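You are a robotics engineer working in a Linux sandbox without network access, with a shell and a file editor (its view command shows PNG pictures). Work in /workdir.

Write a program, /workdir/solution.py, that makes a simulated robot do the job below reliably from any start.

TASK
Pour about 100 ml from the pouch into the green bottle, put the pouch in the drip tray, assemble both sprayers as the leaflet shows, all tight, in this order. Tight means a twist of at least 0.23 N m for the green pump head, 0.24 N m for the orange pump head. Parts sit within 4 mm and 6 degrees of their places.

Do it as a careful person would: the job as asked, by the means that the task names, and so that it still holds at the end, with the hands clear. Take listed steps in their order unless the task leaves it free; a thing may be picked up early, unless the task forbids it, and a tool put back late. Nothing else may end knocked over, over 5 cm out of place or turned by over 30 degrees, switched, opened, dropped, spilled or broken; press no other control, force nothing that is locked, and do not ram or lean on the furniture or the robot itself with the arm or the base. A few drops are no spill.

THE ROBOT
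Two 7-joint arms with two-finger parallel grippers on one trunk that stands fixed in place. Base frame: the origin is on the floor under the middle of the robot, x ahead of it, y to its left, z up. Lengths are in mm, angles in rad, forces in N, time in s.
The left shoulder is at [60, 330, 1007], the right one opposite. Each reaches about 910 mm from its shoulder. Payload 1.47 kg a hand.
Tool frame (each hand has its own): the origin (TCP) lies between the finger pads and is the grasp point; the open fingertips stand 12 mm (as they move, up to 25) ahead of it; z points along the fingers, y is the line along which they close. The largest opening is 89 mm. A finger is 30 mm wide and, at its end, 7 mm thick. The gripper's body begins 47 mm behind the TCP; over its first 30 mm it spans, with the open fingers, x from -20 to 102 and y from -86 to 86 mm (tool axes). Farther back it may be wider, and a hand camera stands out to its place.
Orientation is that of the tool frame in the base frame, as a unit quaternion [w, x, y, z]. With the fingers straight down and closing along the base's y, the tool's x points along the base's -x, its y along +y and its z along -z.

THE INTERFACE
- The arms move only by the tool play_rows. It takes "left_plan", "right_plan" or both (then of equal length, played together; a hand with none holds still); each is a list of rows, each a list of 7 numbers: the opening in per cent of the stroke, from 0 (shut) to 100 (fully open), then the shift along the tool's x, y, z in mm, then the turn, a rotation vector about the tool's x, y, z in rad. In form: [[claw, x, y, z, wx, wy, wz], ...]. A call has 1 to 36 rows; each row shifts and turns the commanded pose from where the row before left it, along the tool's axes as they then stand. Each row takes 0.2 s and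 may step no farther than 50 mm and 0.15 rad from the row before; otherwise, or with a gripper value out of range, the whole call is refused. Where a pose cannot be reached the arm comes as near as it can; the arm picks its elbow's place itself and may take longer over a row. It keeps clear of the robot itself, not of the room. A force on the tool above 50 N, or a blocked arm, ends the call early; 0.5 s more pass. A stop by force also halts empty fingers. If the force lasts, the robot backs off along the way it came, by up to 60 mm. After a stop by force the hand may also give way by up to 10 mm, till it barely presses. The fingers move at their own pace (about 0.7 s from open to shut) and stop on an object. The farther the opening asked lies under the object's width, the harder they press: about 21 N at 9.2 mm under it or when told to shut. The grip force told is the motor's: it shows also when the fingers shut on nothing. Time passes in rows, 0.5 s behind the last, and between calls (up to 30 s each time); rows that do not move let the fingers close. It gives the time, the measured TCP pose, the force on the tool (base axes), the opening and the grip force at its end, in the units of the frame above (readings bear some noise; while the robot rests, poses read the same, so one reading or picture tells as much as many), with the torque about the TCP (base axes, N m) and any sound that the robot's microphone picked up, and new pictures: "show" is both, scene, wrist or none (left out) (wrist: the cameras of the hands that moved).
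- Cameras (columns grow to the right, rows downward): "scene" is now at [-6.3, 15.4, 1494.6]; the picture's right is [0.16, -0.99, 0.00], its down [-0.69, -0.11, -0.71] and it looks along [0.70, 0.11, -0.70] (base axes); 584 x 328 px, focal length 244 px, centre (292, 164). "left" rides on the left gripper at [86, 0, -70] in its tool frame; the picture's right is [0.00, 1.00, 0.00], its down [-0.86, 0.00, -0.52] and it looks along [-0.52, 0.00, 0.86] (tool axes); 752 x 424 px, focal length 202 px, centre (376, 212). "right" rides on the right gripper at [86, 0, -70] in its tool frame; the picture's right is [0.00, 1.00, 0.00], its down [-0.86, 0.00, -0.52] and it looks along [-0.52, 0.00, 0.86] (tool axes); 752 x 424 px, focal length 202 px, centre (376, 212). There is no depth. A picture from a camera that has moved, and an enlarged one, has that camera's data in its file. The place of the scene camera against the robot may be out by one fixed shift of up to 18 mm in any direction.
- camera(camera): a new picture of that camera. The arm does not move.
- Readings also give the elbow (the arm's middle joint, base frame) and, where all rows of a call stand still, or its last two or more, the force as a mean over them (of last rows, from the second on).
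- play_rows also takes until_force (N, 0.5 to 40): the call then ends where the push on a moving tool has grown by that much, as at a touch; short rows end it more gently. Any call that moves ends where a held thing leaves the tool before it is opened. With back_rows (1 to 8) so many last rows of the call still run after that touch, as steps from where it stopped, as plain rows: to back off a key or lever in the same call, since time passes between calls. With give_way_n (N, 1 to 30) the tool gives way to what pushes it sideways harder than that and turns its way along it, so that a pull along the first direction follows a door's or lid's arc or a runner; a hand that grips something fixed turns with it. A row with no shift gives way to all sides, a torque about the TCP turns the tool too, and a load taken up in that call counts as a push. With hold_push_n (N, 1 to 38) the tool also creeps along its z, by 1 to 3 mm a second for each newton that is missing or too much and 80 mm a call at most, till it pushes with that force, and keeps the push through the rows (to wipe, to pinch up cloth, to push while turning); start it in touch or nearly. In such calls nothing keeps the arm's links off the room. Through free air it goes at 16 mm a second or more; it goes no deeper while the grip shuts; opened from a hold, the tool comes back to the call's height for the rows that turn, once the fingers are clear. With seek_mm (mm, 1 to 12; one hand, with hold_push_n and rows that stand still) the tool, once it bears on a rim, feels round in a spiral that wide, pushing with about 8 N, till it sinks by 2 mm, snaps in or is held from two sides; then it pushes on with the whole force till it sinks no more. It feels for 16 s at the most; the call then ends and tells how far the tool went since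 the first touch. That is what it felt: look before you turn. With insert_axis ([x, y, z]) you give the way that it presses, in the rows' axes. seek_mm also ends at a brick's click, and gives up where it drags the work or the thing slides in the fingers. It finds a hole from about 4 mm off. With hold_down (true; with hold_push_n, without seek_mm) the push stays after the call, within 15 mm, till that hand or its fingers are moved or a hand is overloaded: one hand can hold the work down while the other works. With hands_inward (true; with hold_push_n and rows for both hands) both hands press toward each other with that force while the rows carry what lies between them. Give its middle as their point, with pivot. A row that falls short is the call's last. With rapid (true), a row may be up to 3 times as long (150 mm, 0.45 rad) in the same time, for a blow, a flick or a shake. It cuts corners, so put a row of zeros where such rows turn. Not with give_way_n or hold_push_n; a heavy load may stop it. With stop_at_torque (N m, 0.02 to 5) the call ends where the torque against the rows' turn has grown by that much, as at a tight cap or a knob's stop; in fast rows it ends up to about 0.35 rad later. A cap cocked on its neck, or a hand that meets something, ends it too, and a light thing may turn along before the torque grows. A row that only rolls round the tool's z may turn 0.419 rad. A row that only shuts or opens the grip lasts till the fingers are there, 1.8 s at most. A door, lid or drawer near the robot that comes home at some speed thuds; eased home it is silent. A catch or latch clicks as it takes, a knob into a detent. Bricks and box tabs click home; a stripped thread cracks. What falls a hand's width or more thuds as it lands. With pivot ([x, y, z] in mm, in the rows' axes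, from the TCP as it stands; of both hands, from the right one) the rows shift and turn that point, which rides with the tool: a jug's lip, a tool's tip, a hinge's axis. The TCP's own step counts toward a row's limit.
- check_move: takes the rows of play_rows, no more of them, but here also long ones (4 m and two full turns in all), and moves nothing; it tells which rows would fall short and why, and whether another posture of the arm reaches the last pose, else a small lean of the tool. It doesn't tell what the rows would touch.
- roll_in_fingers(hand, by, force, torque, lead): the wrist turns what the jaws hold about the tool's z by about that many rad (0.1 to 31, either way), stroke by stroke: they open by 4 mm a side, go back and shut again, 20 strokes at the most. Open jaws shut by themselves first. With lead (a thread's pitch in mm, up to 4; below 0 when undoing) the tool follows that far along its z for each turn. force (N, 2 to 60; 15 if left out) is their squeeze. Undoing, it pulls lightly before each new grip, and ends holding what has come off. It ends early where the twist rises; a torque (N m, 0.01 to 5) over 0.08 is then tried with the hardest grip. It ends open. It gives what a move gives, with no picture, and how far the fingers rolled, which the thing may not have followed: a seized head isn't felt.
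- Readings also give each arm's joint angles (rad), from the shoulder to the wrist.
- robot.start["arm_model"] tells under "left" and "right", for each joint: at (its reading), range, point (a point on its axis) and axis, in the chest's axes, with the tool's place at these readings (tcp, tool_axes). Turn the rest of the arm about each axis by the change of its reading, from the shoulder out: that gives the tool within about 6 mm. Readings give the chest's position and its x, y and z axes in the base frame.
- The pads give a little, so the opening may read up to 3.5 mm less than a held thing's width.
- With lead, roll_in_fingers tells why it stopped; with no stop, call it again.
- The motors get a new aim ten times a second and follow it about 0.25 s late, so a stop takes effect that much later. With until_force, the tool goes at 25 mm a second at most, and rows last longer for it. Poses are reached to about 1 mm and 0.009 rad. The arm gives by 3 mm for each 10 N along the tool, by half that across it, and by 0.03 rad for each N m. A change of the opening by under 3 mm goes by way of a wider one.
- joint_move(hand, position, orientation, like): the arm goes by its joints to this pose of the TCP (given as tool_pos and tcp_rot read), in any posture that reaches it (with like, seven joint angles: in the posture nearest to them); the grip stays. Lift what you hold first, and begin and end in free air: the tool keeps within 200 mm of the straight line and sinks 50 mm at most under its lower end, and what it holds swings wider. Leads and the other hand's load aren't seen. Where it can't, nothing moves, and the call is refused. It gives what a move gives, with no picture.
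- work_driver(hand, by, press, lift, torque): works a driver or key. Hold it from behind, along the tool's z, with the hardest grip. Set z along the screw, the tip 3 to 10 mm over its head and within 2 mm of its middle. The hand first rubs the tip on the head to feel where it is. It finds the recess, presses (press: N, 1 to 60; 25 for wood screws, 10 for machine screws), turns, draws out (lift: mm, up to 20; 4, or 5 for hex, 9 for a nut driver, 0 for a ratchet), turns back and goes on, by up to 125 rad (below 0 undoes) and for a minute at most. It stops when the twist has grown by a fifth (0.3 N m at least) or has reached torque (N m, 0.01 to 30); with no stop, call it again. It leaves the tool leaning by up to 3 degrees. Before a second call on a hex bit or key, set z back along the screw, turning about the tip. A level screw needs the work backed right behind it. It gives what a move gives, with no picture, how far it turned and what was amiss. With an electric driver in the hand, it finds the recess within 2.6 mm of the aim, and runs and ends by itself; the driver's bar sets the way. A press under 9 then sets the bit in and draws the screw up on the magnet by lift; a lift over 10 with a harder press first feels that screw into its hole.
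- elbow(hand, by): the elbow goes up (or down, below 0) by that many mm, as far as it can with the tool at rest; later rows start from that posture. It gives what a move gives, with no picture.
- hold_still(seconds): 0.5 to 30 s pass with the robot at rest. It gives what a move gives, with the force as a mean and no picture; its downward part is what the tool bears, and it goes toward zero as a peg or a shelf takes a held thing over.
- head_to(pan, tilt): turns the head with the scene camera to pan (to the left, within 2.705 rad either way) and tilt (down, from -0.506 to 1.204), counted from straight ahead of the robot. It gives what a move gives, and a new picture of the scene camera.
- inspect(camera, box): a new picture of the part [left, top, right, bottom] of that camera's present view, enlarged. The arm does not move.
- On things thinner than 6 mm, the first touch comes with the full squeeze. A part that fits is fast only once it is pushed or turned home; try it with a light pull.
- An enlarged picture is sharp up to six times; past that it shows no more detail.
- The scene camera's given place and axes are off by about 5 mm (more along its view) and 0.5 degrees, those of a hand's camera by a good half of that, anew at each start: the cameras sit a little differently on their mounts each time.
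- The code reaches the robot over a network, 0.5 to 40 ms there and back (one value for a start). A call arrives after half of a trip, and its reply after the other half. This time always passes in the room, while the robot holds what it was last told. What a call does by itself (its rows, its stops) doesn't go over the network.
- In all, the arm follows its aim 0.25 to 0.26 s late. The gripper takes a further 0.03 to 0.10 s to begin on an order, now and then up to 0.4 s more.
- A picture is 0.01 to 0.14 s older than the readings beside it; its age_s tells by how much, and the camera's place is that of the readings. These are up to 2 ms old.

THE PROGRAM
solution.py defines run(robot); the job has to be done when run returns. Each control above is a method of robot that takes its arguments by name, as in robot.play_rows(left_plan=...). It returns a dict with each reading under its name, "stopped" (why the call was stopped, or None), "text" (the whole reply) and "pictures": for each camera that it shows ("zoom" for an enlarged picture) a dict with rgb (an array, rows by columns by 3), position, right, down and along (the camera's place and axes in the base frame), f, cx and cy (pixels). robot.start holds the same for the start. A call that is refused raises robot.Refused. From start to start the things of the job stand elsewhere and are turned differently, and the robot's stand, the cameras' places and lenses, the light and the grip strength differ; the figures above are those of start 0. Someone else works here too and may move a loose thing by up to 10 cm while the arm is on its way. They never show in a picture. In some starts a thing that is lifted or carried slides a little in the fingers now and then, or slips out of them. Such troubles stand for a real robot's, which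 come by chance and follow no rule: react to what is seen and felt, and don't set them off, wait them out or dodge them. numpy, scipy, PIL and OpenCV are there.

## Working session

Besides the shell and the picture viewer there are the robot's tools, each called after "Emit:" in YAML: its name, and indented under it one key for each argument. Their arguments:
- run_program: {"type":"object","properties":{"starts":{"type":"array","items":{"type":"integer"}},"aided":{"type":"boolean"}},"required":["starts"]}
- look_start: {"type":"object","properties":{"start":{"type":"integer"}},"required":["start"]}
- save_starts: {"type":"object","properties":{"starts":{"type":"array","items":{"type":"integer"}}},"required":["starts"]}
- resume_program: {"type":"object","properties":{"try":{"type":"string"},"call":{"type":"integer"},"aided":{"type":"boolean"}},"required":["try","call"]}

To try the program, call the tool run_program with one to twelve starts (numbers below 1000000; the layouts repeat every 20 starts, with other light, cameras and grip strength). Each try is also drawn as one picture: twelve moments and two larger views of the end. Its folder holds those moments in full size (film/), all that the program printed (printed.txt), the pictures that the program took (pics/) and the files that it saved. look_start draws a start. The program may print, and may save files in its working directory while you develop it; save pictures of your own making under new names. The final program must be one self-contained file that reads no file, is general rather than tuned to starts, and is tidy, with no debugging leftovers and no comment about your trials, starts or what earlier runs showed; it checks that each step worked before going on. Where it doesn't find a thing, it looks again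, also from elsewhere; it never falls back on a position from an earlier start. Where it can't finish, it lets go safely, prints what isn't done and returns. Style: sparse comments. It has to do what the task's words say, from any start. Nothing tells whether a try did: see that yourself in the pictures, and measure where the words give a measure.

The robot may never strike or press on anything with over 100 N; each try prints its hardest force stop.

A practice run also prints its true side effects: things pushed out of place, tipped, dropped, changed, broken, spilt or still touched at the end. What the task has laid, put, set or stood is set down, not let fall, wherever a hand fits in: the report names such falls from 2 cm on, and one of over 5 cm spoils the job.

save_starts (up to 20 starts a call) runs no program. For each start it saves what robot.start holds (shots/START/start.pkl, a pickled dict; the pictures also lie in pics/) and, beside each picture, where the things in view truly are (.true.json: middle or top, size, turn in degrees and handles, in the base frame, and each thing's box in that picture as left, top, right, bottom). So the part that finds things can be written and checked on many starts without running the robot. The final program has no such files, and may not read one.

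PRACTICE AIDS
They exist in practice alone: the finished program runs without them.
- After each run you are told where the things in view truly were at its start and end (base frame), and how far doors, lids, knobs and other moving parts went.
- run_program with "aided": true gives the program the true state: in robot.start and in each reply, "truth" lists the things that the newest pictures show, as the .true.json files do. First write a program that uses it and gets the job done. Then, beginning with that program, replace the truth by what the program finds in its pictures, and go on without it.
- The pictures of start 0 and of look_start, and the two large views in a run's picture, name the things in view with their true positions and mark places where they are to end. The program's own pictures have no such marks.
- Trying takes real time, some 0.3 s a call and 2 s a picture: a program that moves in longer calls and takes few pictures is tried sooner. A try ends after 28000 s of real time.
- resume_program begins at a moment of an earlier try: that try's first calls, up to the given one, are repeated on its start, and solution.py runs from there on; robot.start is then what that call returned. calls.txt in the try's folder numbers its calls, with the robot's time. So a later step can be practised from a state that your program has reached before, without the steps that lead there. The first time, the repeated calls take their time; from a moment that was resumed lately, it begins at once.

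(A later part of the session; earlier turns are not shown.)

```bash
cd /workdir; ls; wc -l dev/src/*.py; cat dev/mk.sh; cat dev/modes.py; cat dev/hook.py
```

```text
__pycache__
data
dev
dr.py
last.sh
lg.sh
lq.sh
pics
py
runs
shots
sm.sh
sn.py
solution.py
start0
tm.sh
tmp
tq.py
truth_all.py
   188 dev/src/10_geom.py
   180 dev/src/20_models.py
   106 dev/src/30_views.py
   171 dev/src/35_fit.py
   170 dev/src/40_kin.py
   303 dev/src/50_hand.py
   260 dev/src/60_cell.py
   356 dev/src/70_grips.py
   440 dev/src/80_job.py
  2174 total
#!/bin/bash
# mk.sh [stop] [tries] [resume_dir k]
cd /workdir/dev; (cat src/*.py | sed "s/for self.setbacks in range(6)/for self.setbacks in range(${2:-6})/"; echo; echo "STOP=${1:-99}"; if [ -n "$3" ]; then echo "RESUME=('$3',$4)"; else echo "RESUME=None"; fi; cat modes.py hook.py) > ../solution.py; python3 -m py_compile ../solution.py
[ -n "$3" ] && grep "STEP $4 " /workdir/runs/$3/log.txt; true
LIMIT=5700
MODES={}


import pickle, builtins, sys, time, traceback, json
_job=[]; _t0=time.time(); _log=open('log.txt','w')
def log(*a): builtins.print(*a,file=_log,flush=True)
def print(*a):
    log('##',*a,'cpu %.0f wall %.0f'%(time.process_time(),time.time()-_t0))
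    if str(a[0]).startswith('Setback'): log('##  ',[f'{f.name}:{f.lineno}' for f in traceback.extract_tb(sys.exc_info()[2]) if f.name!='w']); _P(open(f'setback{_job[0].robot.n}.pk','wb')).dump((0,_job[0].__dict__))
    if not str(a[0]).startswith('Done'): builtins.print(str(a[0])[:100])
np.set_printoptions(precision=2, suppress=True, linewidth=200)
_N={'bottle':'bottle','head':'pump head','trigger':'trigger lever','nozzle':'nozzle','hood':'sprayer hood'}
_M={'bottle':[0,0,75],'head':[1,0,26],'trigger':[0,0,7],'nozzle':[0,0,8.4],'hood':[0,0,12.2],'holder':[0,0,19],'pouch':[0,0,125.4],'tube':[0,0,78],'tray':[0,0,4]}
class Proxy:
    def __init__(s,r): s.r=r; s.start=r.start; s.Refused=r.Refused; s.n=0; s.truth={}; s.last={}
    def __getattr__(s,name):
        def f(**k):
            s.n+=1; assert s.n<4000; t0=time.time(); assert t0-_t0<LIMIT,'wall limit'
            try: r=getattr(s.r,name)(**k)
            except s.Refused as e: log(f'#{s.n} REFUSED',name,str(e)[:200]); raise
            for h in (_job[0].hands if _job and name=='joint_move' else ()):
                if h.load and h.name==k['hand'] and h.load.kind in s.drops:
                    s.drops.remove(h.load.kind); log('## FORCED DROP',h.load,r[h.name+'_tool_pos']); s.n+=2
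                    s.r.play_rows(**{h.name+'_plan':[[min(100,h.width+30),0,0,0,0,0,0]]}); r=s.r.play_rows(**{h.name+'_plan':[[0]*7]})
            new={}
            for t in r.get('truth') or []: new.setdefault(t['name'],[]).append(dict(t,n=s.n))
            s.truth.update(new); notes=s.watch(r,new)
            fr=sys._getframe(1); who=[]
            while fr and len(who)<3:
                if fr.f_code.co_name not in('call','play','go','wait','w'): who.append(fr.f_code.co_name)
                fr=fr.f_back
            who='<'.join(who)
            if 'left_tool_pos' in r:
                ex=[l for l in r['text'].split('\n') if 'reach' in l or not l.startswith(('t:', 'left_', 'right_', 'chest', 'head pan','left joints allow','right joints allow'))]
                hs=['left'] if 'left_plan' in k else ['right'] if 'right_plan' in k else [k['hand']] if 'hand' in k else ['left','right']
                log(f"#{s.n} t={r['t']:.0f} {who} ~{time.time()-t0:.1f}",*[f"{h[0].upper()} {r[h+'_tool_pos']} F{r.get(h+'_mean force',r[h+'_force'])} Tz{r[h+'_torque'][2]} w{r[h+'_width']}".replace(', ',' ') for h in hs],' | '.join(ex))
            else: log(f'#{s.n} pic {k["camera"]} {who} ~{time.time()-t0:.1f}')
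            for x in notes: log(x)
            return r
        return f
    def watch(s,r,new):
        out=[]
        if 'left_tool_pos' not in r: return out
        Ts={h:pose(r[h+'_tool_pos'],Rotation.from_quat(np.roll(r[h+'_tcp_rot'],-1)).as_matrix()) for h in('left','right')}
        held={_tn(h.load):h.name for h in(_job[0].hands if _job else()) if h.load}
        for name,cs in new.items():
            if name in held: cs=[min(cs,key=lambda c:norm(at(Ts[held[name]])-c.get('centre',c.get('top'))))]
            if len(cs)>1: s.last.pop(name,0); continue
            c=cs[0]; p=np.array(c.get('centre',c.get('top')),float); h=held.get(name); q=apply(inv(Ts[h]),p) if h else p
            l=s.last.get(name)
            if l and l[0]==h and norm(l[1]-q)<2.5: continue
            if l and l[0]==h and (h or name!='dip tube'): out.append(f"!! {'slid' if h else 'moved'} {name} by {((Ts[h][:3,:3] if h else np.eye(3))@(q-l[1])).round()} tilt {l[2]}>{c.get('tilt')} yaw {c.get('yaw')}")
            s.last[name]=(h,q,c.get('tilt'))
        return out
def _tn(t): return {'holder':'bottle holder','pouch':'pouch','tray':'spray drip','tube':'dip tube'}.get(t.kind) or f'{t.colour} {_N.get(t.kind)}'
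def _err(job,t):
    c=job.robot.truth.get(_tn(t))
    if t.T is None or t.kind not in _M: return ''
    m=apply(t.T,_M[t.kind])
    if not c: return f'{t} at {m.round(1)} yaw {np.degrees(bearing(t.T[:3,0])):.0f} lean {np.degrees(lean(t.T)):.0f}'
    c=min(c,key=lambda c:norm(m-c.get('centre',c.get('top'))))
    dy=0 if len(t.shape.spins)>1 else np.degrees(wrap(bearing(t.T[:3,0])-rad(c['yaw'])))
    if t.kind=='tray': dy=(dy+90)%180-90
    e=np.r_[m-c.get('centre',c.get('top')),dy,np.degrees(lean(t.T))-c.get('tilt',0)].round(1)
    return f"{t} err {e} tilt {c.get('tilt')} age {job.robot.n-c['n']}"
def _wrap(cls,name,after):
    f=getattr(cls,name)
    def w(self,*a,**k):
        r=f(self,*a,**k); after(self,*a); return r
    setattr(cls,name,w)
_wrap(Cell,'survey',lambda s:[log('== survey',_err(s,t)) for t in s.loose()+[s.tray]])
_wrap(Cell,'first_sight',lambda s,v:[log('== mount',at(h.mount),rotvec(h.mount[:3,:3])*1000,h.grey) for h in s.hands])
_wrap(Cell,'study',lambda s,t:log('== study',_err(s,t)))
_wrap(Cell,'restudy',lambda s,h,t:log('== restudy',_err(s,t)))
_wrap(Cell,'confirm',lambda s,h,t:log('== confirm',_err(s,t)))
_wrap(Cell,'examine',lambda s,h,*o:log('== examine',*[_err(s,t) for t in(h.load,*o)],'in hand',at(h.hold@h.grip.T).round(1),np.degrees(rotvec((h.hold@h.grip.T)[:3,:3])).round(1)))
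_filling=filling
def filling(*a):
    r=_filling(*a); log('   level %.0f'%r); return r
_align,_recognise=align,recognise
def align(t,poses,views,*a,**k):
    r=_align(t,poses,views,*a,**k)
    if sys._getframe(1).f_code.co_name in('refine','confirm','pour'): i=(r[1]-.12*(np.arange(len(poses))>0)).argmax(); log('   fit',t,len(views),'q',r[1][i].round(2),'moved',(apply(r[0][i],_M[t.kind])-apply(poses[0],_M[t.kind])).round(1),np.degrees(twist(poses[0],r[0][i])).round(1))
    return r
def recognise(t,*a):
    r=_recognise(t,*a); (r[1]>.3 or sys._getframe(1).f_code.co_name=='study') and log('   rec',t,at(r[0]).round(),'lean %.0f q %.2f lead %.2f'%(np.degrees(lean(r[0])),*r[1:])); return r
_photo=Cell.photo; _shots=open('shots.pk','wb')
def w(s,hand,*a,**k):
    v=_photo(s,hand,*a,**k); v.n=s.robot.n
    pickle.dump(dict(n=v.n,truth=s.robot.truth,who=[f.name for f in traceback.extract_stack()[-4:-1]],hand=hand.name,given=v.given,f=v.f,centre=v.centre,mount=hand.mount,grey=hand.grey,screens=[(x.T,x.half,x.radius) for x in v.screens],T={str(t):t.T for t in s.things},pieces={str(t):[str(p) for p in t.pieces[1:]] for t in s.things}),_shots); _shots.flush()
    return v
Cell.photo=w
_known={**{k:globals()[k] for k in('Job','Hand','Thing','Solid','View','Linkage','Grip')},**{'S'+k:v for k,v in SHAPES.items()},**{f'G{k}{i}':g for k,v in {**GRIPS,**{'r'+k:v for k,v in RESCUES.items()},'b':BODY_GRIPS,'h':HEAD_GRIPS}.items() for i,g in enumerate(v)}}
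_ids={id(v):k for k,v in _known.items()}
class _P(pickle.Pickler):
    def persistent_id(s,o): return 'none' if isinstance(o,(Proxy,View)) else _ids.get(id(o))
class _U(pickle.Unpickler):
    def persistent_load(s,k): return _known.get(k)
_attempt=Job.attempt
def w(s,step,*a):
    k=w.k; w.k+=1; _job[:]=[s]
    if RESUME and k<RESUME[1] or k>=STOP or k not in _steps: return True
    if RESUME and k==RESUME[1]:
        r=s.robot; n,d=_U(open(f'/workdir/runs/{RESUME[0]}/state{k}.pk','rb')).load(); s.__dict__.update(d); s.robot=r; r.n=n
        for h in s.hands: h.cell=s
        for t in s.things:
            if t.kind=='bottle' and t.parent and len(t.outline)==48: t.widen(rings((35,30.3)))
    s.wait(); _P(open(f'state{k}.pk','wb')).dump((s.robot.n,s.__dict__)); log('## STEP',k,step.__name__,*a,'at call',s.robot.n)
    try:
        ok=_attempt(s,step,*a)
        return ok
    except Exception: log('## CRASH',traceback.format_exc()); raise
w.k=0; Job.attempt=w
_run=run
def run(robot):
    p=Proxy(robot)
    global _steps
    mode=next((m for n,m in MODES.items() if pickle.load(open(f'/workdir/shots/{n}/start.pkl','rb'))['left_tool_pos']==robot.start['left_tool_pos']),'all').split()
    p.drops=mode[1:]; log('## MODE',mode)
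    _steps={'g':[2,3,7,9,10,11,15]+[5]*('tube' in mode),'o':[2,4,8,12,13,14,15]+[6]*('tube' in mode),'all':range(99),'dry':range(2,99)}[mode[0]]
    if mode[0] in 'go':
        def line_up(s): s.swivel(s.parts['head',COLOURS[mode[0]=='o']],bearing(s.holder.T[:3,0])); s.park()
        Job.line_up=line_up
    if RESUME: p.start=pickle.load(open('/workdir/shots/0/start.pkl','rb'))
    _run(p)
```

```bash
cd /workdir/dev/src; cat 10_geom.py 20_models.py
```

```text
"""Fill the green bottle from the pouch, stow the pouch and assemble both sprayers.

Poses are 4x4 matrices in the base frame; lengths are in mm.
"""
import collections
import contextlib
import functools
import itertools

import cv2
import numpy as np
from scipy import ndimage, optimize
from scipy.sparse import csgraph
from scipy.spatial.transform import Rotation

X, Y, Z = np.eye(3)
rad = np.radians
CHANCE = np.random.default_rng(0)


class Trouble(Exception):
    """A step did not work out."""


class NoWay(Trouble):
    """An arm cannot get to a pose."""


class Slipped(Trouble):
    """A thing has left the fingers."""


# ---------------------------------------------------------------- geometry

def norm(v):
    return np.sqrt(np.sum(np.square(v), axis=-1))


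def unit(v):
    return v / np.maximum(norm(v), 1e-9)[..., None]


def dot(a, b):
    return np.sum(a * b, axis=-1)


def wrap(angle):
    return (angle + np.pi) % (2 * np.pi) - np.pi


def heading(angle):
    return np.stack([np.cos(angle), np.sin(angle), np.zeros_like(angle)], -1)


def bearing(v):
    return np.arctan2(v[..., 1], v[..., 0])


def rot(v):
    v = np.array(v, float)
    return Rotation.from_rotvec(v.reshape(-1, 3)).as_matrix().reshape(v.shape + (3,))


def rotvec(R):
    return Rotation.from_matrix(np.array(R).reshape(-1, 3, 3)).as_rotvec().reshape(R.shape[:-1])


def pose(p=(0, 0, 0), R=np.eye(3)):
    p = np.asarray(p, float)
    T = np.zeros(np.broadcast_shapes(p.shape[:-1], R.shape[:-2]) + (4, 4))
    T[..., :3, :3], T[..., :3, 3], T[..., 3, 3] = R, p, 1
    return T


def turn(v):
    return pose(R=rot(v))


def upright(p, yaw):
    return pose(p, rot(np.multiply.outer(yaw, Z)))


def axes(z, x):
    """Rotation with the given z axis and its x axis as near to x as can be."""
    z = unit(z)
    x = unit(x - z * dot(x, z)[..., None])
    return np.stack(np.broadcast_arrays(x, np.cross(z, x), z), -1)


def inv(T):
    return np.linalg.inv(T)


def at(T):
    return T[..., :3, 3]


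def apply(T, points):
    points = np.asarray(points, float)
    origin = at(T) if points.ndim == 1 else at(T)[..., None, :]
    return points @ np.swapaxes(T[..., :3, :3], -1, -2) + origin


def shifted(T, v):
    return pose(at(T) + v, T[..., :3, :3])


def backed(T, distance):
    return shifted(T, -distance * T[..., :3, 2])


def about(point, v):
    """The turn by rotation vector v about a point."""
    return pose(point) @ turn(v) @ pose(-point)


def twist(A, B):
    """Rotation vector, in the base frame, that turns A into B."""
    return rotvec(B[..., :3, :3] @ np.swapaxes(A[..., :3, :3], -1, -2))


def lean(T):
    return np.arccos(np.clip(T[..., 2, 2], -1, 1))


def between(keys, step, angle):
    """Poses along straight legs through the key poses (axis -3), the first one included."""
    out = [keys[..., 0, :, :]]
    for k in range(1, keys.shape[-3]):
        A, B = keys[..., k - 1, :, :], keys[..., k, :, :]
        d, w = at(B) - at(A), twist(A, B)
        n = int(np.ceil(max(norm(d).max() / step, norm(w).max() / angle, 1)))
        out += [pose(at(A) + d * i / n, rot(w * i / n) @ A[..., :3, :3]) for i in range(1, n + 1)]
    return np.stack(out, -3)


def legs(*keys):
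    return np.stack(np.broadcast_arrays(*keys), -3)


class Solid:
    """A box whose upright edges are grown by a radius; with no width it is a cylinder."""

    def __init__(self, T, half, radius=0.0):
        self.T, self.half, self.radius = T, np.array(half, float), radius

    def moved(self, T, pad=0.0):
        return Solid(T @ self.T, self.half + pad * Z, self.radius + pad)

    def extent(self):
        return np.abs(self.T[:3, :3]) @ (self.half + self.radius * (X + Y))

    def distance(self, points):
        d = np.abs((points - at(self.T)) @ self.T[:3, :3]) - self.half
        side = norm(np.maximum(d[..., :2], 0)) + np.minimum(d[..., :2].max(-1), 0) - self.radius
        outside = np.hypot(np.maximum(side, 0), np.maximum(d[..., 2], 0))
        return outside + np.minimum(np.maximum(side, d[..., 2]), 0)


def block(low, high):
    low, high = np.array(low, float), np.array(high, float)
    return Solid(pose((low + high) / 2), np.abs(high - low) / 2)


def rod(a, b, radius):
    a, b = np.array(a, float), np.array(b, float)
    side = X if abs(unit(b - a)[0]) < 0.9 else Y
    return Solid(pose((a + b) / 2, axes(b - a, side)), [0, 0, norm(b - a) / 2], radius)


ROOMY = 20.0


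def clearance(centres, radii, solids):
    """Least gap, up to ROOMY, between each set of balls (axis -2) and the solids."""
    points = centres.reshape(-1, 3)
    r = np.broadcast_to(radii, centres.shape[:-1]).ravel()
    gap = np.full(len(points), ROOMY)
    x, y, z = np.ascontiguousarray(points.T)
    bottom = z - r - ROOMY
    for solid in solids:
        middle, extent = at(solid.T), solid.extent()
        near = np.flatnonzero(bottom < middle[2] + extent[2])
        near = near[np.abs(y[near] - middle[1]) < r[near] + extent[1] + ROOMY]
        near = near[np.abs(x[near] - middle[0]) < r[near] + extent[0] + ROOMY]
        if len(near):
            gap[near] = np.minimum(gap[near], solid.distance(points[near]) - r[near])
    return gap.reshape(centres.shape[:-1]).min(-1)


# ---------------------------------------------------------------- the things

TABLE, MAT = 740.0, 749.0


def beads(a, b, radius):
    """Rows of x, y, z, radius for a string of balls from a to b."""
    count = int(np.ceil(norm(np.subtract(a, b)) / radius)) + 1
    return np.linspace([*a, radius], [*b, radius], count)


def post(radius, low, high):
    return rod(low * Z, high * Z, radius)


def rings(*profile, x=0.0):
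    """Points on circles round an upright axis, given as radius and height."""
    return np.vstack([radius * heading(rad(np.arange(0, 360, 15))) + [x, 0, z] for radius, z in profile])


def mirrored(*points):
    return np.vstack([points, np.multiply(points, [1, -1, 1])]).astype(float)


def prism(half_width, *profile):
    return mirrored(*[(x, half_width, z) for x, z in profile])


def attitudes(*ways):
    """Orientations from pairs of a rotation vector in degrees and a count of bearings."""
    return np.vstack([turn(np.outer(np.arange(count) * 2 * np.pi / count, Z)) @ turn(rad(tipped))
                      for tipped, count in ways])


class Shape:
    """Solids stand for a thing at rest, balls for it when carried, patches for how it looks.

    A patch is a colour ("own" is the thing's) and points that span it. The first patch
    shows about `span` mm wide, at one of the `heights` over the table. The thing rests in one
    of its `stances`, `perch` mm over the ground. Its outline may be `rough` by so many mm,
    and a share of it is `vivid` enough to be seen.
    """

    def __init__(self, solids, balls=(), patches=(), stances=None, span=None, heights=None,
                 is_round=False, perch=0, rough=0.4, vivid=1.0):
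        self.solids, self.patches = solids, patches
        self.balls = np.vstack([np.zeros((0, 4)), *balls])
        self.stances, self.span, self.heights = stances, span, heights
        self.perch, self.rough, self.vivid = perch, rough, vivid
        self.spins = attitudes((0 * X, 12 if is_round else 1))
        self.is_round = is_round

    def alike(self, A, B):
        """Whether the thing is turned about the same way at these poses."""
        return (A * B)[..., :3, [2] if self.is_round else [0, 2]].sum(-2).min(-1) > 0.8


ANY_SIDE = attitudes((0 * X, 8), (90 * X, 6), (-90 * X, 6), (180 * X, 6))
SHAPES = {
    "holder": Shape(
        [block([-120, -42, 0], [120, 42, 38])],
        [beads([-103, y, 19], [103, y, 19], 19) for y in (-25, 25)],
        [("green", rings((35, 38.3), x=-75)), ("orange", rings((35, 38.3), x=75))],
        attitudes((0 * X, 24)), (60, 80), [45]),
    "pouch": Shape(
        [block([-52, -28, 0], [52, 28, 125]), block([-60, -20, 125], [60, 20, 190]),
         block([-63, -10, 190], [63, 10, 251])],
        [beads([x, 0, 26], [x * 1.2, 0, 170], 26) for x in (-28, 0, 28)]
        + [beads([-50, 0, z], [50, 0, z], 14) for z in (208, 237)],
        [("purple", mirrored((-54, 0, 0), (54, 0, 0), (-59, 0, 130), (59, 0, 130), (-62, 0, 251),
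                             (15, 0, 251), (61, 0, 230), (0, 28, 0), (-32, 22, 0), (32, 22, 0),
                             (0, 28, 100), (-30, 22, 100), (30, 22, 100), (0, 20, 160)))],
        attitudes((0 * X, 12)), (120, 400), [130], rough=2.0, vivid=0.72),
    "bottle": Shape(
        [post(26, 0, 122), post(17, 122, 150)],
        [beads([0, 0, 26], [0, 0, 104], 26), beads([0, 0, 133], [0, 0, 133], 17)]
        + [beads([x, -13, 8], [x, 13, 8], 8) for x in (-13, 13)],
        [("own", rings((26.2, 52), (26.2, 102)))],
        attitudes((0 * X, 1), (90 * X, 5)), (42, 85), [85, 40], is_round=True, vivid=0.9),
    "tube": Shape(
        [post(3.5, 0, 140), post(16.5, 139, 144), post(6.5, 144, 156)],
        [beads([0, 0, 4], [0, 0, 130], 4)],
        [("white", rings((16.5, 141), (16.5, 143), (6.5, 156)))],
        attitudes((0 * X, 1)), (26, 44), [175], is_round=True, perch=21),
    "fallen tube": Shape(
        [post(3.5, 0, 125), post(16.5, 125, 144), post(6.5, 144, 156)],
        [beads([0, 0, 4], [0, 0, 125], 3), beads([0, 0, 141], [0, 0, 141], 15)],
        [("white", rings((3, 0), (3, 1), (16.5, 142), (6.5, 156)))],
        attitudes((84.5 * X, 16)), (110, 175), [18], is_round=True),
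    "head": Shape(
        [post(21, 0, 22), post(9, 22, 34), block([-22, -8, 32], [24, 8, 52]),
         block([24, -6, 36], [42, 6, 48])],
        [beads([x, -9, 9], [x, 9, 9], 9) for x in (-9, 9)] + [beads([-14, 0, 42], [34, 0, 42], 9)],
        [("own", rings((21, 0), (21, 20), (19.5, 22))),
         ("white", np.vstack([prism(8, (-22, 34), (-22, 52), (24, 34), (24, 52)),
                              prism(6, (34, 37), (34, 49)), prism(3, (42, 40), (42, 46)),
                              rings((8, 24))[::3]]))],
        attitudes((0 * X, 8), (111 * X, 8), (-111 * X, 8), (-90 * Y, 8)), (30, 56), [22], vivid=0.85),
    "hood": Shape(
        [block([-30.5, -11.5, 0], [30.5, 11.5, 25])],
        [beads([-20, 0, 12], [20, 0, 12], 11.5)],
        [("own", prism(11.5, (-30.2, 0), (-27.9, 9.7), (-20.8, 19.1), (-16.5, 21.1), (-10, 23.5),
                       (8, 24.5), (17.8, 23.4), (30.1, 22), (30.1, 6.2), (19.5, 0)))],
        ANY_SIDE, (38, 76), [20]),
    "trigger": Shape(
        [block([-31.5, -9.5, 0], [-10.7, 9.5, 10]), block([-10.7, -6.5, 0], [31.5, 6.5, 14])],
        [beads([-27, y, 5], [-15, y, 5], 5) for y in (-4.5, 4.5)] + [beads([-8, 0, 6], [26, 0, 10], 6)],
        [("own", np.vstack([prism(9.5, (-31.5, 0), (-31.5, 10), (-11, 0), (-11, 10)),
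                            prism(6.5, (10.5, 0), (22.5, 4), (30.6, 11.3), (28.8, 13.4))]))],
        ANY_SIDE, (38, 76), [12]),
    "nozzle": Shape(
        [post(9, 0, 17)], [beads([0, 0, 8.5], [0, 0, 8.5], 8.5)],
        [("own", rings((8.9, 0), (8.9, 14), (5.75, 17)))],
        attitudes((0 * X, 1), (180 * X, 1), (90 * X, 8)), (12, 30), [14], is_round=True),
    "tray": Shape([block([-90, -47.5, 0], [90, 47.5, 12])]),
    "stand": Shape([block([-48, -32, 0], [48, 32, 159])]),
    "mat": Shape([block([-170, -440, 0], [170, 440, 9])]),
}


class Thing:
    """Something on the table or in a hand. What is seated on it rides along."""

    def __init__(self, kind, colour=None):
        self.kind, self.colour, self.T = kind, colour, None
        self.parent, self.riders, self.views, self.pieces = None, [], [], [self]
        self.wet = kind == "pouch"
        self.look_like(SHAPES[kind])

    def look_like(self, shape):
        self.shape = shape
        self.patches = [(self.colour if hue == "own" else hue, points) for hue, points in shape.patches]
        self.outline = np.vstack([points for _, points in self.patches] or [rings((100, 8))])

    def __str__(self):
        return f"{self.colour} {self.kind}" if self.colour else self.kind

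    def family(self):
        return [self] + [thing for rider in self.riders for thing in rider.family()]

    def move(self, T):
        for rider in self.riders:
            rider.move(T @ inv(self.T) @ rider.T)
        self.T = T

    def seat_on(self, parent):
        self.parent = parent
        parent.riders.append(self)

    def merge(self, part):
        """Take on a part of the same colour, which from now on is seen as one with it."""
        part.seat_on(self)
        self.pieces.append(part)
        self.widen(apply(inv(self.T) @ part.T, part.outline))

    def widen(self, points):
        self.outline = np.vstack([self.patches[0][1], points])
        self.patches = [(self.colour, self.outline)]

    def resting(self, orientations, spot, ground):
        """Its poses on the ground, with the first patch over the spot."""
        poses = pose(spot) @ orientations @ pose(-self.patches[0][1].mean(0))
        poses[..., 2, 3] += ground - self.footing(poses)
        return poses

    def footing(self, poses):
        """The height of the ground that would bear it at each pose."""
        return apply(poses, np.vstack([0 * Z, self.outline]))[..., 2].min(-1) - self.shape.perch

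    def middle(self):
        return apply(self.T, self.outline.mean(0))

    def solids(self):
        return [] if self.T is None else [solid.moved(self.T) for solid in self.shape.solids]


def solids_of(things):
    return [solid for thing in things for solid in thing.solids()]
```

```bash
cd /workdir/dev/src; cat 30_views.py 35_fit.py 40_kin.py
```

```text
# ---------------------------------------------------------------- pictures

COMPASS = heading(rad(np.arange(0, 360, 15)))[:, :2]
HUES = {  # from log red/green, log green/blue and log brightness, all against the mat
    "green": lambda a, b, light: (a < -0.3) & (b > 0.13),
    "orange": lambda a, b, light: (a + 0.3 * b > 0.66) & (b > 0.35) | (a > 0.36) & (b > 0.12) & (a > b + 0.08),
    "blue": lambda a, b, light: (a < -0.1) & (b < -0.05),
    "purple": lambda a, b, light: b - 0.15 * np.abs(a) < -0.15,
    "white": lambda a, b, light: (np.abs(a - 0.06) < 0.09) & (np.abs(b - 0.05) < 0.1) & (light > 0.3),
    "wood": lambda a, b, light: (a > 0.12) & (b > 0.2),
}


def blocked(eye, points, solids):
    """Whether one of the solids, taken as a box, lies between the eye and each point."""
    if not solids:
        return np.zeros(np.broadcast_shapes(eye.shape, points.shape)[:-1], bool)
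    into = inv(np.array([solid.T for solid in solids]))
    half = np.array([solid.half + solid.radius * (X + Y) for solid in solids])
    a, b = (np.tensordot(p, into[:, :3, :3], (-1, -1)) + at(into) for p in (eye, points))
    step = 1 / (b - a + 1e-9)
    first, last = (-a * step - half * np.abs(step)).max(-1), (-a * step + half * np.abs(step)).min(-1)
    return (np.maximum(first, 0) < np.minimum(last, 1)).any(-1)


class View:
    """A picture from a hand's camera, with the solids that may hide things in it."""

    def __init__(self, picture, hand, screens):
        self.rgb = np.ascontiguousarray(picture["rgb"], np.uint8)
        self.given = pose(picture["position"], axes(np.array(picture["along"]), np.array(picture["right"])))
        self.f, self.centre = picture["f"], np.array([picture["cx"], picture["cy"]]) - 0.5
        self.size = np.array(self.rgb.shape[1::-1])
        self.hand, self.screens = hand, screens
        self.found = {}

    @property
    def T(self):
        return self.given @ self.hand.mount

    def project(self, points):
        T = self.T
        d = (points - at(T)) @ T[:3, :3]
        return self.centre + self.f * d[..., :2] / np.maximum(d[..., 2:], 1)

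    def rays(self, pixels):
        d = (pixels - self.centre) / self.f
        return unit(np.concatenate([d, np.ones_like(d[..., :1])], -1)) @ self.T[:3, :3].T

    def frames(self, pixels):
        return ((pixels > 2) & (pixels < self.size - 3)).all(-1)

    def sample(self, image, points):
        """Values of an image like this one at points in space, nan where it doesn't show them."""
        pixels = self.project(points)
        u, v = np.moveaxis(np.clip(pixels.round(), 0, self.size - 1).astype(int), -1, 0)
        values = image[v, u].astype(float)
        values[~self.frames(pixels)] = np.nan
        return values

    def mask(self, hue):
        smooth = cv2.GaussianBlur(self.rgb.astype(np.float32), (0, 0), 0.9)
        r, g, b = cv2.split(np.log((smooth + 4) / (self.hand.grey + 4).astype(np.float32)))
        return HUES[hue](r - g, g - b, g).astype(np.uint8)

    def blobs(self, hue):
        """For each blob of this colour, how far it reaches in each direction of the compass."""
        if hue not in self.found:
            contours = cv2.findContours(self.mask(hue), cv2.RETR_LIST, cv2.CHAIN_APPROX_SIMPLE)[0]
            self.found[hue] = np.reshape([(c[:, 0] @ COMPASS.T).max(0) + 1 for c in contours
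                                          if cv2.contourArea(c, True) < -8], (-1, len(COMPASS)))
        return self.found[hue]


def mismatch(a, b, pixels):
    """By how many pixels the rays through matched points of two views miss each other."""
    u, v, base = a.rays(pixels[:, :2]), b.rays(pixels[:, 2:]), at(b.T) - at(a.T)
    return np.cross(u, v) @ base / np.hypot(norm(np.cross(base, v)) / a.f, norm(np.cross(base, u)) / b.f)


def calibrate(views, hands):
    """Find how each camera sits on its mount, from details that several pictures share."""
    sift, matcher = cv2.SIFT_create(900, contrastThreshold=0.02), cv2.BFMatcher()
    details = [(view, *sift.detectAndCompute(cv2.cvtColor(view.rgb, cv2.COLOR_RGB2GRAY), None))
               for view in views]
    pairs = []
    for (a, spots_a, keys_a), (b, spots_b, keys_b) in itertools.combinations(details, 2):
        if min(len(spots_a), len(spots_b)) > 5 and norm(at(a.T) - at(b.T)) > 80:
            same = np.reshape([spots_a[m.queryIdx].pt + spots_b[m.trainIdx].pt
                               for m, n in matcher.knnMatch(keys_a, keys_b, 2)
                               if m.distance < 0.7 * n.distance], (-1, 4)) - 0.25
            sound = np.abs(mismatch(a, b, same)) < 0.025 * min(a.f, b.f)
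            if sound.sum() > max(8, len(same) / 2):
                pairs.append((a, b, same[sound]))

    def misses(offsets):
        for hand, offset in zip(hands, offsets.reshape(-1, 6)):
            hand.mount = pose(offset[:3], rot(offset[3:] / 500))
        return np.concatenate([offsets / 15] + [mismatch(*pair) for pair in pairs])

    offsets = np.zeros(6 * len(hands))
    for pixels in (3, 0.6):
        offsets = optimize.least_squares(misses, offsets, loss="cauchy", f_scale=pixels, xtol=1e-3).x
    misses(offsets)


# ---------------------------------------------------------------- fitting shapes to pictures

def contacts(thing, poses, view, slack, screens):
    """Compare the outline of the thing, at each of the poses, with the blobs inside it.

    For each patch and compass direction this gives the outermost point, the direction in space,
    how many mm the blobs reach beyond that point, and how uncertain that is (inf if hidden).
    """
    T, rows, out = view.T, np.arange(len(poses))[:, None], []
    for hue, points in thing.patches:
        P = apply(poses, points)
        pixels = view.project(P)
        reach = pixels @ COMPASS.T
        outer = reach.argmax(1)
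        scale = np.abs((P[rows, outer] - at(T)) @ T[:3, 2]) / view.f
        shown = view.frames(pixels)
        if thing.kind == "bottle":  # only the near side of the label shows its colour
            outward = unit(points * (X + Y)) @ np.swapaxes(poses[:, :3, :3], 1, 2)
            facing = dot(outward, unit(at(T) - P))
            shown &= (facing > -0.14) & (facing.max(1, keepdims=True) > 0.45)
        P, shown = P[rows, outer], shown[rows, outer]
        sight, margin = unit(P - at(T)), slack + 2 * thing.shape.rough
        if screens is not None:
            mirrored_in_pad = blocked(at(T), P + 5 * sight, view.screens)
            shown &= ~blocked(at(T), P, screens) & ~mirrored_in_pad
            margin = margin + 6 * mirrored_in_pad
        blobs = view.blobs(hue)
        inside = (blobs < (reach.max(1) + margin / scale + 1)[:, None]).all(-1)
        seen = np.where(inside[..., None], blobs, -1e4).max(1, initial=-1e4)
        across = COMPASS @ T[:3, :2].T
        across = unit(across - T[:3, 2] * (dot(sight, across) / (sight @ T[:3, 2]))[..., None])
        blur = thing.shape.rough + scale * (1 + view.f / 1500)
        out.append((P, across, (seen - reach.max(1)) * scale, np.where(shown, blur, np.inf)))
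    return out


def align(thing, poses, views, slacks, screens=None, stiffness=np.eye(6) * 1e-3):
    """Refine each of the poses. Also gives the share of the outline that fits, and how much was seen.

    The stiffness weighs shifts (mm) and turns (rad) away from the given poses.
    """
    centre = thing.outline.mean(0)
    moved = np.zeros((len(poses), 6, 1))
    for slack in slacks:
        found = [c for view in views for c in contacts(thing, poses, view, slack, screens)]
        P, across, miss, blur = (np.concatenate(column, 1) for column in zip(*found))
        middle = apply(poses, centre)
        J = np.concatenate([across, np.cross(P - middle[:, None], across)], -1)
        weight = 1 / (1 + (miss / (blur + 0.4 * slack - 0.7)) ** 2) ** 2 / blur ** 2
        weighted = np.swapaxes(J * weight[..., None], 1, 2)
        step = np.linalg.solve(weighted @ J + stiffness + np.diag([0.01] * 3 + [10] * 3),
                               weighted @ miss[..., None] - stiffness @ moved)
        moved += step
        poses = pose(step[:, :3, 0]) @ about(middle, step[:, 3:, 0]) @ poses
    shown = np.isfinite(blur)
    fitting = shown / (1 + ((miss - (J @ step)[..., 0]) / blur) ** 2)
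    fitting, shown = np.reshape([fitting, shown], (2, len(poses), len(views), -1, len(COMPASS))).sum((2, 4))
    return poses, (fitting / (thing.shape.vivid * shown + 4)).mean(1)


RESTING = np.diag([0, 0, 1e5, 1e9, 1e9, 0])


def recognise(thing, spot, views, screens, ground):
    """The best pose of the thing with its first patch near this spot, how well it fits,
    and by how much it beats the best pose that is turned quite differently."""
    views = [view for view in views if view.frames(view.project(spot))] or views
    shape = thing.shape
    poses = thing.resting(shape.stances, spot, ground)
    slacks = max(shape.span[1] / 5, 20) * np.array([1, 0.8, 0.6, 0.4, 0.25])
    poses, quality = align(thing, poses, views, slacks, stiffness=RESTING)
    poses = poses[np.argsort(-quality)]
    distinct = ~np.tril(shape.alike(poses[:, None], poses), -1).any(1)
    level, resting = align(thing, poses[distinct][:5], views, (6, 3, 3), screens, RESTING)
    loose, tilted = align(thing, level, views, (*slacks, *np.geomspace(slacks[-1], 3, 3), 3), screens)
    poses, quality = np.vstack([level, loose]), np.append(resting, tilted - 0.09)
    quality -= 0.02 * np.maximum(np.abs(thing.footing(poses) - max(ground, MAT)) - 13, 0)
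    quality -= 0.03 * (lean(poses) > 0.7)
    T = poses[quality.argmax()]
    lead = quality.max() - quality[~shape.alike(poses, T)].max(initial=0)
    if shape.is_round and abs(T[2, 2]) < 0.7:
        T = neck_first(T, views) if thing.kind == "bottle" else T
        T = pose(at(T), axes(T[:3, 2], Z))
    return T, quality.max(), lead


def is_gone(thing, view, screens):
    """Whether the view plainly shows the thing's place without it."""
    hue, points = thing.patches[0]
    points, eye = apply(thing.T, points), at(view.T)
    pixels, sight = view.project(points), eye - thing.middle()
    edge_on = {"bottle": unit(sight)[2] > 0.75, "holder": unit(sight)[2] < 0.35}.get(thing.kind)
    if edge_on or not view.frames(pixels).all() or norm(sight) > 400:
        return False
    if blocked(eye, points, [s.moved(np.eye(4), 4) for s in screens + view.screens]).any():
        return False
    inside = cv2.fillConvexPoly(np.zeros(view.size[::-1], np.uint8), cv2.convexHull(pixels.astype(np.int32)), 1)
    return view.mask(hue)[inside > 0].mean() < 0.05


def neck_first(T, views):
    """The label doesn't tell which way a bottle lies, but its foot is broad and bright."""
    flipped = T @ about(77 * Z, np.pi * T[2, :3])
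    side = unit(np.cross(T[:3, 2], Z))

    def blue(T):
        points = apply(T, np.outer(range(6, 18, 2), Z))[:, None] + np.outer([-22, -20, 20, 22], side)
        return np.array([view.sample(view.rgb[..., 2], points) for view in views])

    return T if np.nansum(blue(T) - blue(flipped)) > 0 else flipped


CELL = 3
FLOOR_PLAN = [475, -750, 0] + CELL * np.moveaxis(np.mgrid[:160, :500, :1][..., 0], 0, -1)


def votes(views, hue, height, screens=()):
    """For each cell of the floor plan at this height: 1 if all views show the colour, -1 if none."""
    grid = FLOOR_PLAN + height * Z
    seen = np.array([view.sample(view.mask(hue), grid) for view in views])
    for view, values in zip(views, seen):
        shown = np.isfinite(values)
        values[shown] += np.where(blocked(at(view.T), grid[shown], screens), np.nan, 0)
    return 2 * np.nansum(seen, 0) / (np.isfinite(seen).sum(0) + 0.01) - 1


def rectangle(score, size, yaws, height):
    """The pose at which a rectangle covers the highest mean score of the floor plan, and that mean."""
    fits = []
    for yaw in yaws:
        spin = cv2.getRotationMatrix2D((250, 80), -yaw, 1) + [[0, 0, 20], [0, 0, 190]]
        means = cv2.boxFilter(cv2.warpAffine(score.astype(np.float32), spin, (540, 540), borderValue=-1),
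                              -1, (size[1] // CELL | 1, size[0] // CELL | 1))
        _, top, _, where = cv2.minMaxLoc(cv2.GaussianBlur(means, (0, 0), 1.5))
        fits.append((top, yaw, *cv2.invertAffineTransform(spin) @ [*where, 1]))
    top, yaw, column, row = max(fits)
    return upright(FLOOR_PLAN[0, 0] + [CELL * row, CELL * column, height], rad(yaw)), top


def find_mat(views):
    bare = ndimage.binary_fill_holes(votes(views, "wood", MAT) < 0)
    return rectangle(2.0 * bare - 1, (340, 880), np.arange(-12, 12.1, 0.4), TABLE)


def find_tray(views, screens):
    white = np.clip(2 * votes(views, "white", MAT + 9, screens) + 0.6, -1, 1)
    return rectangle(white, (180, 95), np.arange(0, 180, 2.0), MAT)


def spots(thing, views, lift=0):
    """Places at which several views show a blob like the thing's first patch."""
    half, (narrow, wide) = len(COMPASS) // 2, thing.shape.span
    places = [np.zeros((0, 3))]
    for view in views:
        blobs = view.blobs(thing.patches[0][0])
        rays, eye = view.rays(blobs @ COMPASS / half), at(view.T)
        for height in thing.shape.heights:
            way = (TABLE + lift + height - eye[2]) / rays[:, 2]
            span = (blobs[:, :half] + blobs[:, half:]).max(1) * way * (rays @ view.T[:3, 2]) / view.f
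            places.append((eye + way[:, None] * rays)[(span > narrow) & (span < wide)])
    places = np.vstack(places)
    places = places[(np.abs(places[:, :2] - [700, 0]) < [250, 800]).all(1)]
    while len(places) > 1:
        close = norm(places[:, None] - places) < 6 + narrow / 3
        group = close[close.sum(1).argmax()]
        if group.sum() < 2:
            break
        yield np.median(places[group], 0)
        places = places[~group]


# ---------------------------------------------------------------- arm model

UPPER, FORE, WRIST = (52.5, 293.0), (77.5, 342.5), (76.0, 247.0)  # sideways offset, length
STRETCH = 640.0
UNBENT = 0.1  # below this angle of joint 6 the wrist is bent back
STROKE = 88.9
LENS = pose([86, 0, -70], axes(np.array([-0.517, 0, 0.856]), Y))


def tip(width):
    """How far the fingertips stand ahead of the TCP at this opening."""
    return np.sqrt(55.0 ** 2 - (width / 2 - 9) ** 2) - 30


def knuckle(width):
    return 47 + 0.38 * width, -41 - 0.08 * width - 0.0024 * width ** 2


def hand_balls(width):
    """Rows of x, y, z, radius that cover the hand, in the tool frame."""
    t, y = tip(width), width / 2
    ky, kz = knuckle(width)
    half = [(x, y + 3.5, t - z, 3.5) for x in (-11.5, 0, 11.5) for z in (3.5, 11)]
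    half += [(x, y + 7, t - z, 8) for x in (-8, 8) for z in (18, 31)]
    half += [(0, y + 9, t - 45, 14), (0, (y + 9 + ky) / 2, (t - 45 + kz) / 2, 12),
             (0, ky, kz, 12), (0, ky - 15, kz - 14, 12), (0, 11, -67, 25), (0, 32, -67, 25),
             (0, 24, -95, 33), (0, 14, -128, 41), (0, 46, -160, 16), (-44, 6, -97, 15),
             (-44, 6, -113, 15)]
    middle = [(0, 0, -165, 45), (0, 0, -205, 50), (0, 0, -268, 62),
              (90, 0, -82, 23), (65, 0, -103, 14), (48, 0, -115, 14)]
    return np.vstack([half, np.array(half) * [1, -1, 1, 1], middle])


def hand_solids(width):
    t, y = tip(width), width / 2
    ky, kz = knuckle(width)
    return [block([-15, y, t - 52], [15, y + 15, t]), block([-15, -y, t - 52], [15, -y - 15, t]),
            block([-9, -ky - 7, kz - 25], [9, ky + 7, kz + 14]),
            block([-22, -51, -80], [22, 51, -47]), block([-37, -51, -175], [37, 51, -80]),
            block([72, -14, -99], [107, 14, -65]), rod([85, 0, -88], [30, 0, -128], 9),
            block([-57, -16, -123], [0, 16, -87]), rod([0, 0, -175], [0, 0, -315], 48)]


def spin(a, b, angle):
    c, s = np.cos(angle)[..., None], np.sin(angle)[..., None]
    return c * a + s * b, c * b - s * a


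def swing(a, b, axis):
    return np.arctan2(dot(np.cross(a, b), axis), dot(a, b))


class Linkage:
    """Kinematics of one arm. Every method takes batches."""

    def __init__(self, model, chest):
        self.shoulder = np.array(model["point"][0]) + chest
        flip = np.sign(model["axis"][0][2])
        self.signs = np.array([flip, 1, flip, 1, flip, 1, flip])
        self.low, self.high = np.array(model["range"]).T

    def forward(self, q):
        """Tool pose, and a point on and the direction of each joint's axis."""
        x, y, z, shoulder = (np.broadcast_to(v, q.shape[:-1] + (3,))
                             for v in (X, Y, Z, self.shoulder))
        directions = [z]
        x, y = spin(x, y, q[..., 0])
        z, x = spin(z, x, q[..., 1])
        directions += [y, z]
        x, y = spin(x, y, q[..., 2])
        elbow = shoulder + UPPER[0] * x + UPPER[1] * z
        z, x = spin(z, x, q[..., 3])
        directions += [y, z]
        wrist = elbow - FORE[0] * x + FORE[1] * z
        x, y = spin(x, y, q[..., 4])
        z, x = spin(z, x, q[..., 5])
        directions += [y, z]
        tcp = wrist - WRIST[0] * x + WRIST[1] * z
        x, y = spin(-x, -y, q[..., 6])
        points = np.stack([shoulder, shoulder, shoulder, elbow, wrist, wrist, tcp], -2)
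        return pose(tcp, np.stack([x, y, z], -1)), points, np.stack(directions, -2)

    def tool(self, q):
        return self.forward(q)[0]

    def balls(self, q):
        T, points, directions = self.forward(q)
        elbow, wrist = points[..., 3, :], points[..., 4, :]
        hinge, fore, side = (directions[..., i, :] for i in (3, 4, 5))
        balls = [(wrist - a * fore - b * side, r) for a, b, r in (
            (0, 0, 58), (0, 48, 56), (58, 68, 56), (115, 50, 58), (80, 0, 52), (165, 0, 58),
            (230, 0, 60), (300, 0, 66))]
        balls += [((wrist + at(backed(T, WRIST[1] + 15))) / 2, 60), (elbow, 75),
                  (elbow - 70 * hinge, 70), ((elbow + self.shoulder) / 2, 80)]
        return np.stack([c for c, _ in balls], -2), np.array([r for _, r in balls], float)

    def solids(self, q):
        _, points, directions = self.forward(q)
        elbow, wrist = points[3:5]
        hinge, fore, side = directions[3:6]
        return [rod(wrist + 35 * side, wrist - 95 * side, 50), rod(wrist, wrist - 370 * fore, 55),
                rod(wrist - 65 * side, wrist - 65 * side - 150 * fore, 48),
                rod(elbow + 55 * hinge, elbow - 120 * hinge, 70), rod(self.shoulder, elbow, 80)]

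    def slack(self, T):
        """How much farther the arm could stretch at this tool pose."""
        d = at(backed(T, WRIST[1])) - self.shoulder
        along = dot(d, T[..., :3, 2])
        across = np.sqrt(np.maximum(dot(d, d) - along ** 2, 0))
        return STRETCH - np.hypot(along, across - WRIST[0])

    def postures(self, T, count=3):
        """The most comfortable distinct joint vectors for each pose, and their costs."""
        T = T[:, None]
        q7 = np.tile(np.linspace(-2.9, 2.9, 49), 2)
        branch = np.repeat([1, -1], 49)
        x6, y6 = spin(-T[..., :3, 0], -T[..., :3, 1], -q7)
        d = at(backed(T, WRIST[1])) + WRIST[0] * x6 - self.shoulder
        span, d = norm(d), unit(d)
        upper, fore = np.hypot(*UPPER), np.hypot(*FORE)
        bend = np.arccos(np.clip((span ** 2 - upper ** 2 - fore ** 2) / (2 * upper * fore), -1, 1))
        q4 = bend + np.arctan2(*UPPER) + np.arctan2(*FORE)
        dip = np.arctan2(upper * np.sin(bend), fore + upper * np.cos(bend)) + np.arctan2(*FORE)
        left = unit(np.cross(Z, d))
        up = np.cross(d, left)
        a, b = dot(up, y6), dot(left, y6)
        ratio = dot(d, y6) / np.tan(dip) / np.maximum(np.hypot(a, b), 1e-9)
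        swivel = wrap(np.arctan2(b, a) + branch * np.arccos(np.clip(ratio, -1, 1)))
        up, y4 = spin(up, left, swivel)
        z5 = spin(d, up, -dip)[0]
        z3 = spin(d, up, q4 - dip)[0]
        y2 = unit(np.cross(Z, z3))
        y2 = y2 * np.sign(dot(y2, y4 + left))[..., None]
        q = np.stack([swing(Y, y2, Z), swing(Z, z3, y2), swing(y2, y4, z3), q4, swing(y4, y6, z5),
                      swing(z5, T[..., :3, 2], y6), np.broadcast_to(q7, q4.shape)], -1)
        margin = np.minimum(q - self.low, self.high - q).min(-1)
        cost = (swivel ** 2 + q ** 2 @ [0, 0, 0.2, 0, 0.08, 0, 0.08]
                + (q[..., 5] < UNBENT + 0.05) * (2.5 - q[..., 5] * (1 + 0.3 * q[..., 4] ** 2))
                + 5 * np.maximum(q4 - 2.4, 0)
                + 3 * np.maximum(0.4 - margin, 0) + np.maximum(span - STRETCH + 25, 0) / 25)
        cost[(np.abs(ratio) > 1) | (span > STRETCH) | (span < 230) | (margin < 0.1)
             | (np.abs(swivel) > 1.6) | (q[..., 5] > 2.3)] = np.inf
        rows, picks, costs = np.arange(len(q)), [], []
        for _ in range(count):
            best = cost.argmin(1)
            picks.append(q[rows, best])
            costs.append(cost[rows, best])
            cost[np.abs(q - picks[-1][:, None])[..., 4:].max(-1) < 0.45] = np.inf
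        return np.stack(picks, 1), np.stack(costs, 1)

    def track(self, q, path):
        """Joint paths that follow the tool paths as the controller does, and which are sound."""
        out, sound = [q], np.ones(len(q), bool)
        for k in range(1, path.shape[1]):
            errors = []
            for _ in range(3):
                T, points, directions = self.forward(q)
                e = np.hstack([(at(path[:, k]) - at(T)) / 300,
                               np.cross(T[:, :3, :3], path[:, k, :3, :3], axis=1).sum(2) / 2])
                J = np.concatenate([np.cross(directions, at(T)[:, None] - points) / 300,
                                    directions], -1)
                gram = np.swapaxes(J, 1, 2) @ J + 1e-4 * np.eye(6)
                q = q + np.clip((J @ np.linalg.solve(gram, e[..., None]))[..., 0], -0.5, 0.5)
                errors.append(norm(e))
            sound &= (errors[-1] < 0.004) & (np.abs(q - out[-1]).max(1) < 9 * errors[0] + 0.02)
            sound &= np.minimum(q - self.low, self.high - q).min(1) > 0.08
            out.append(q)
        return np.stack(out, 1), sound
```

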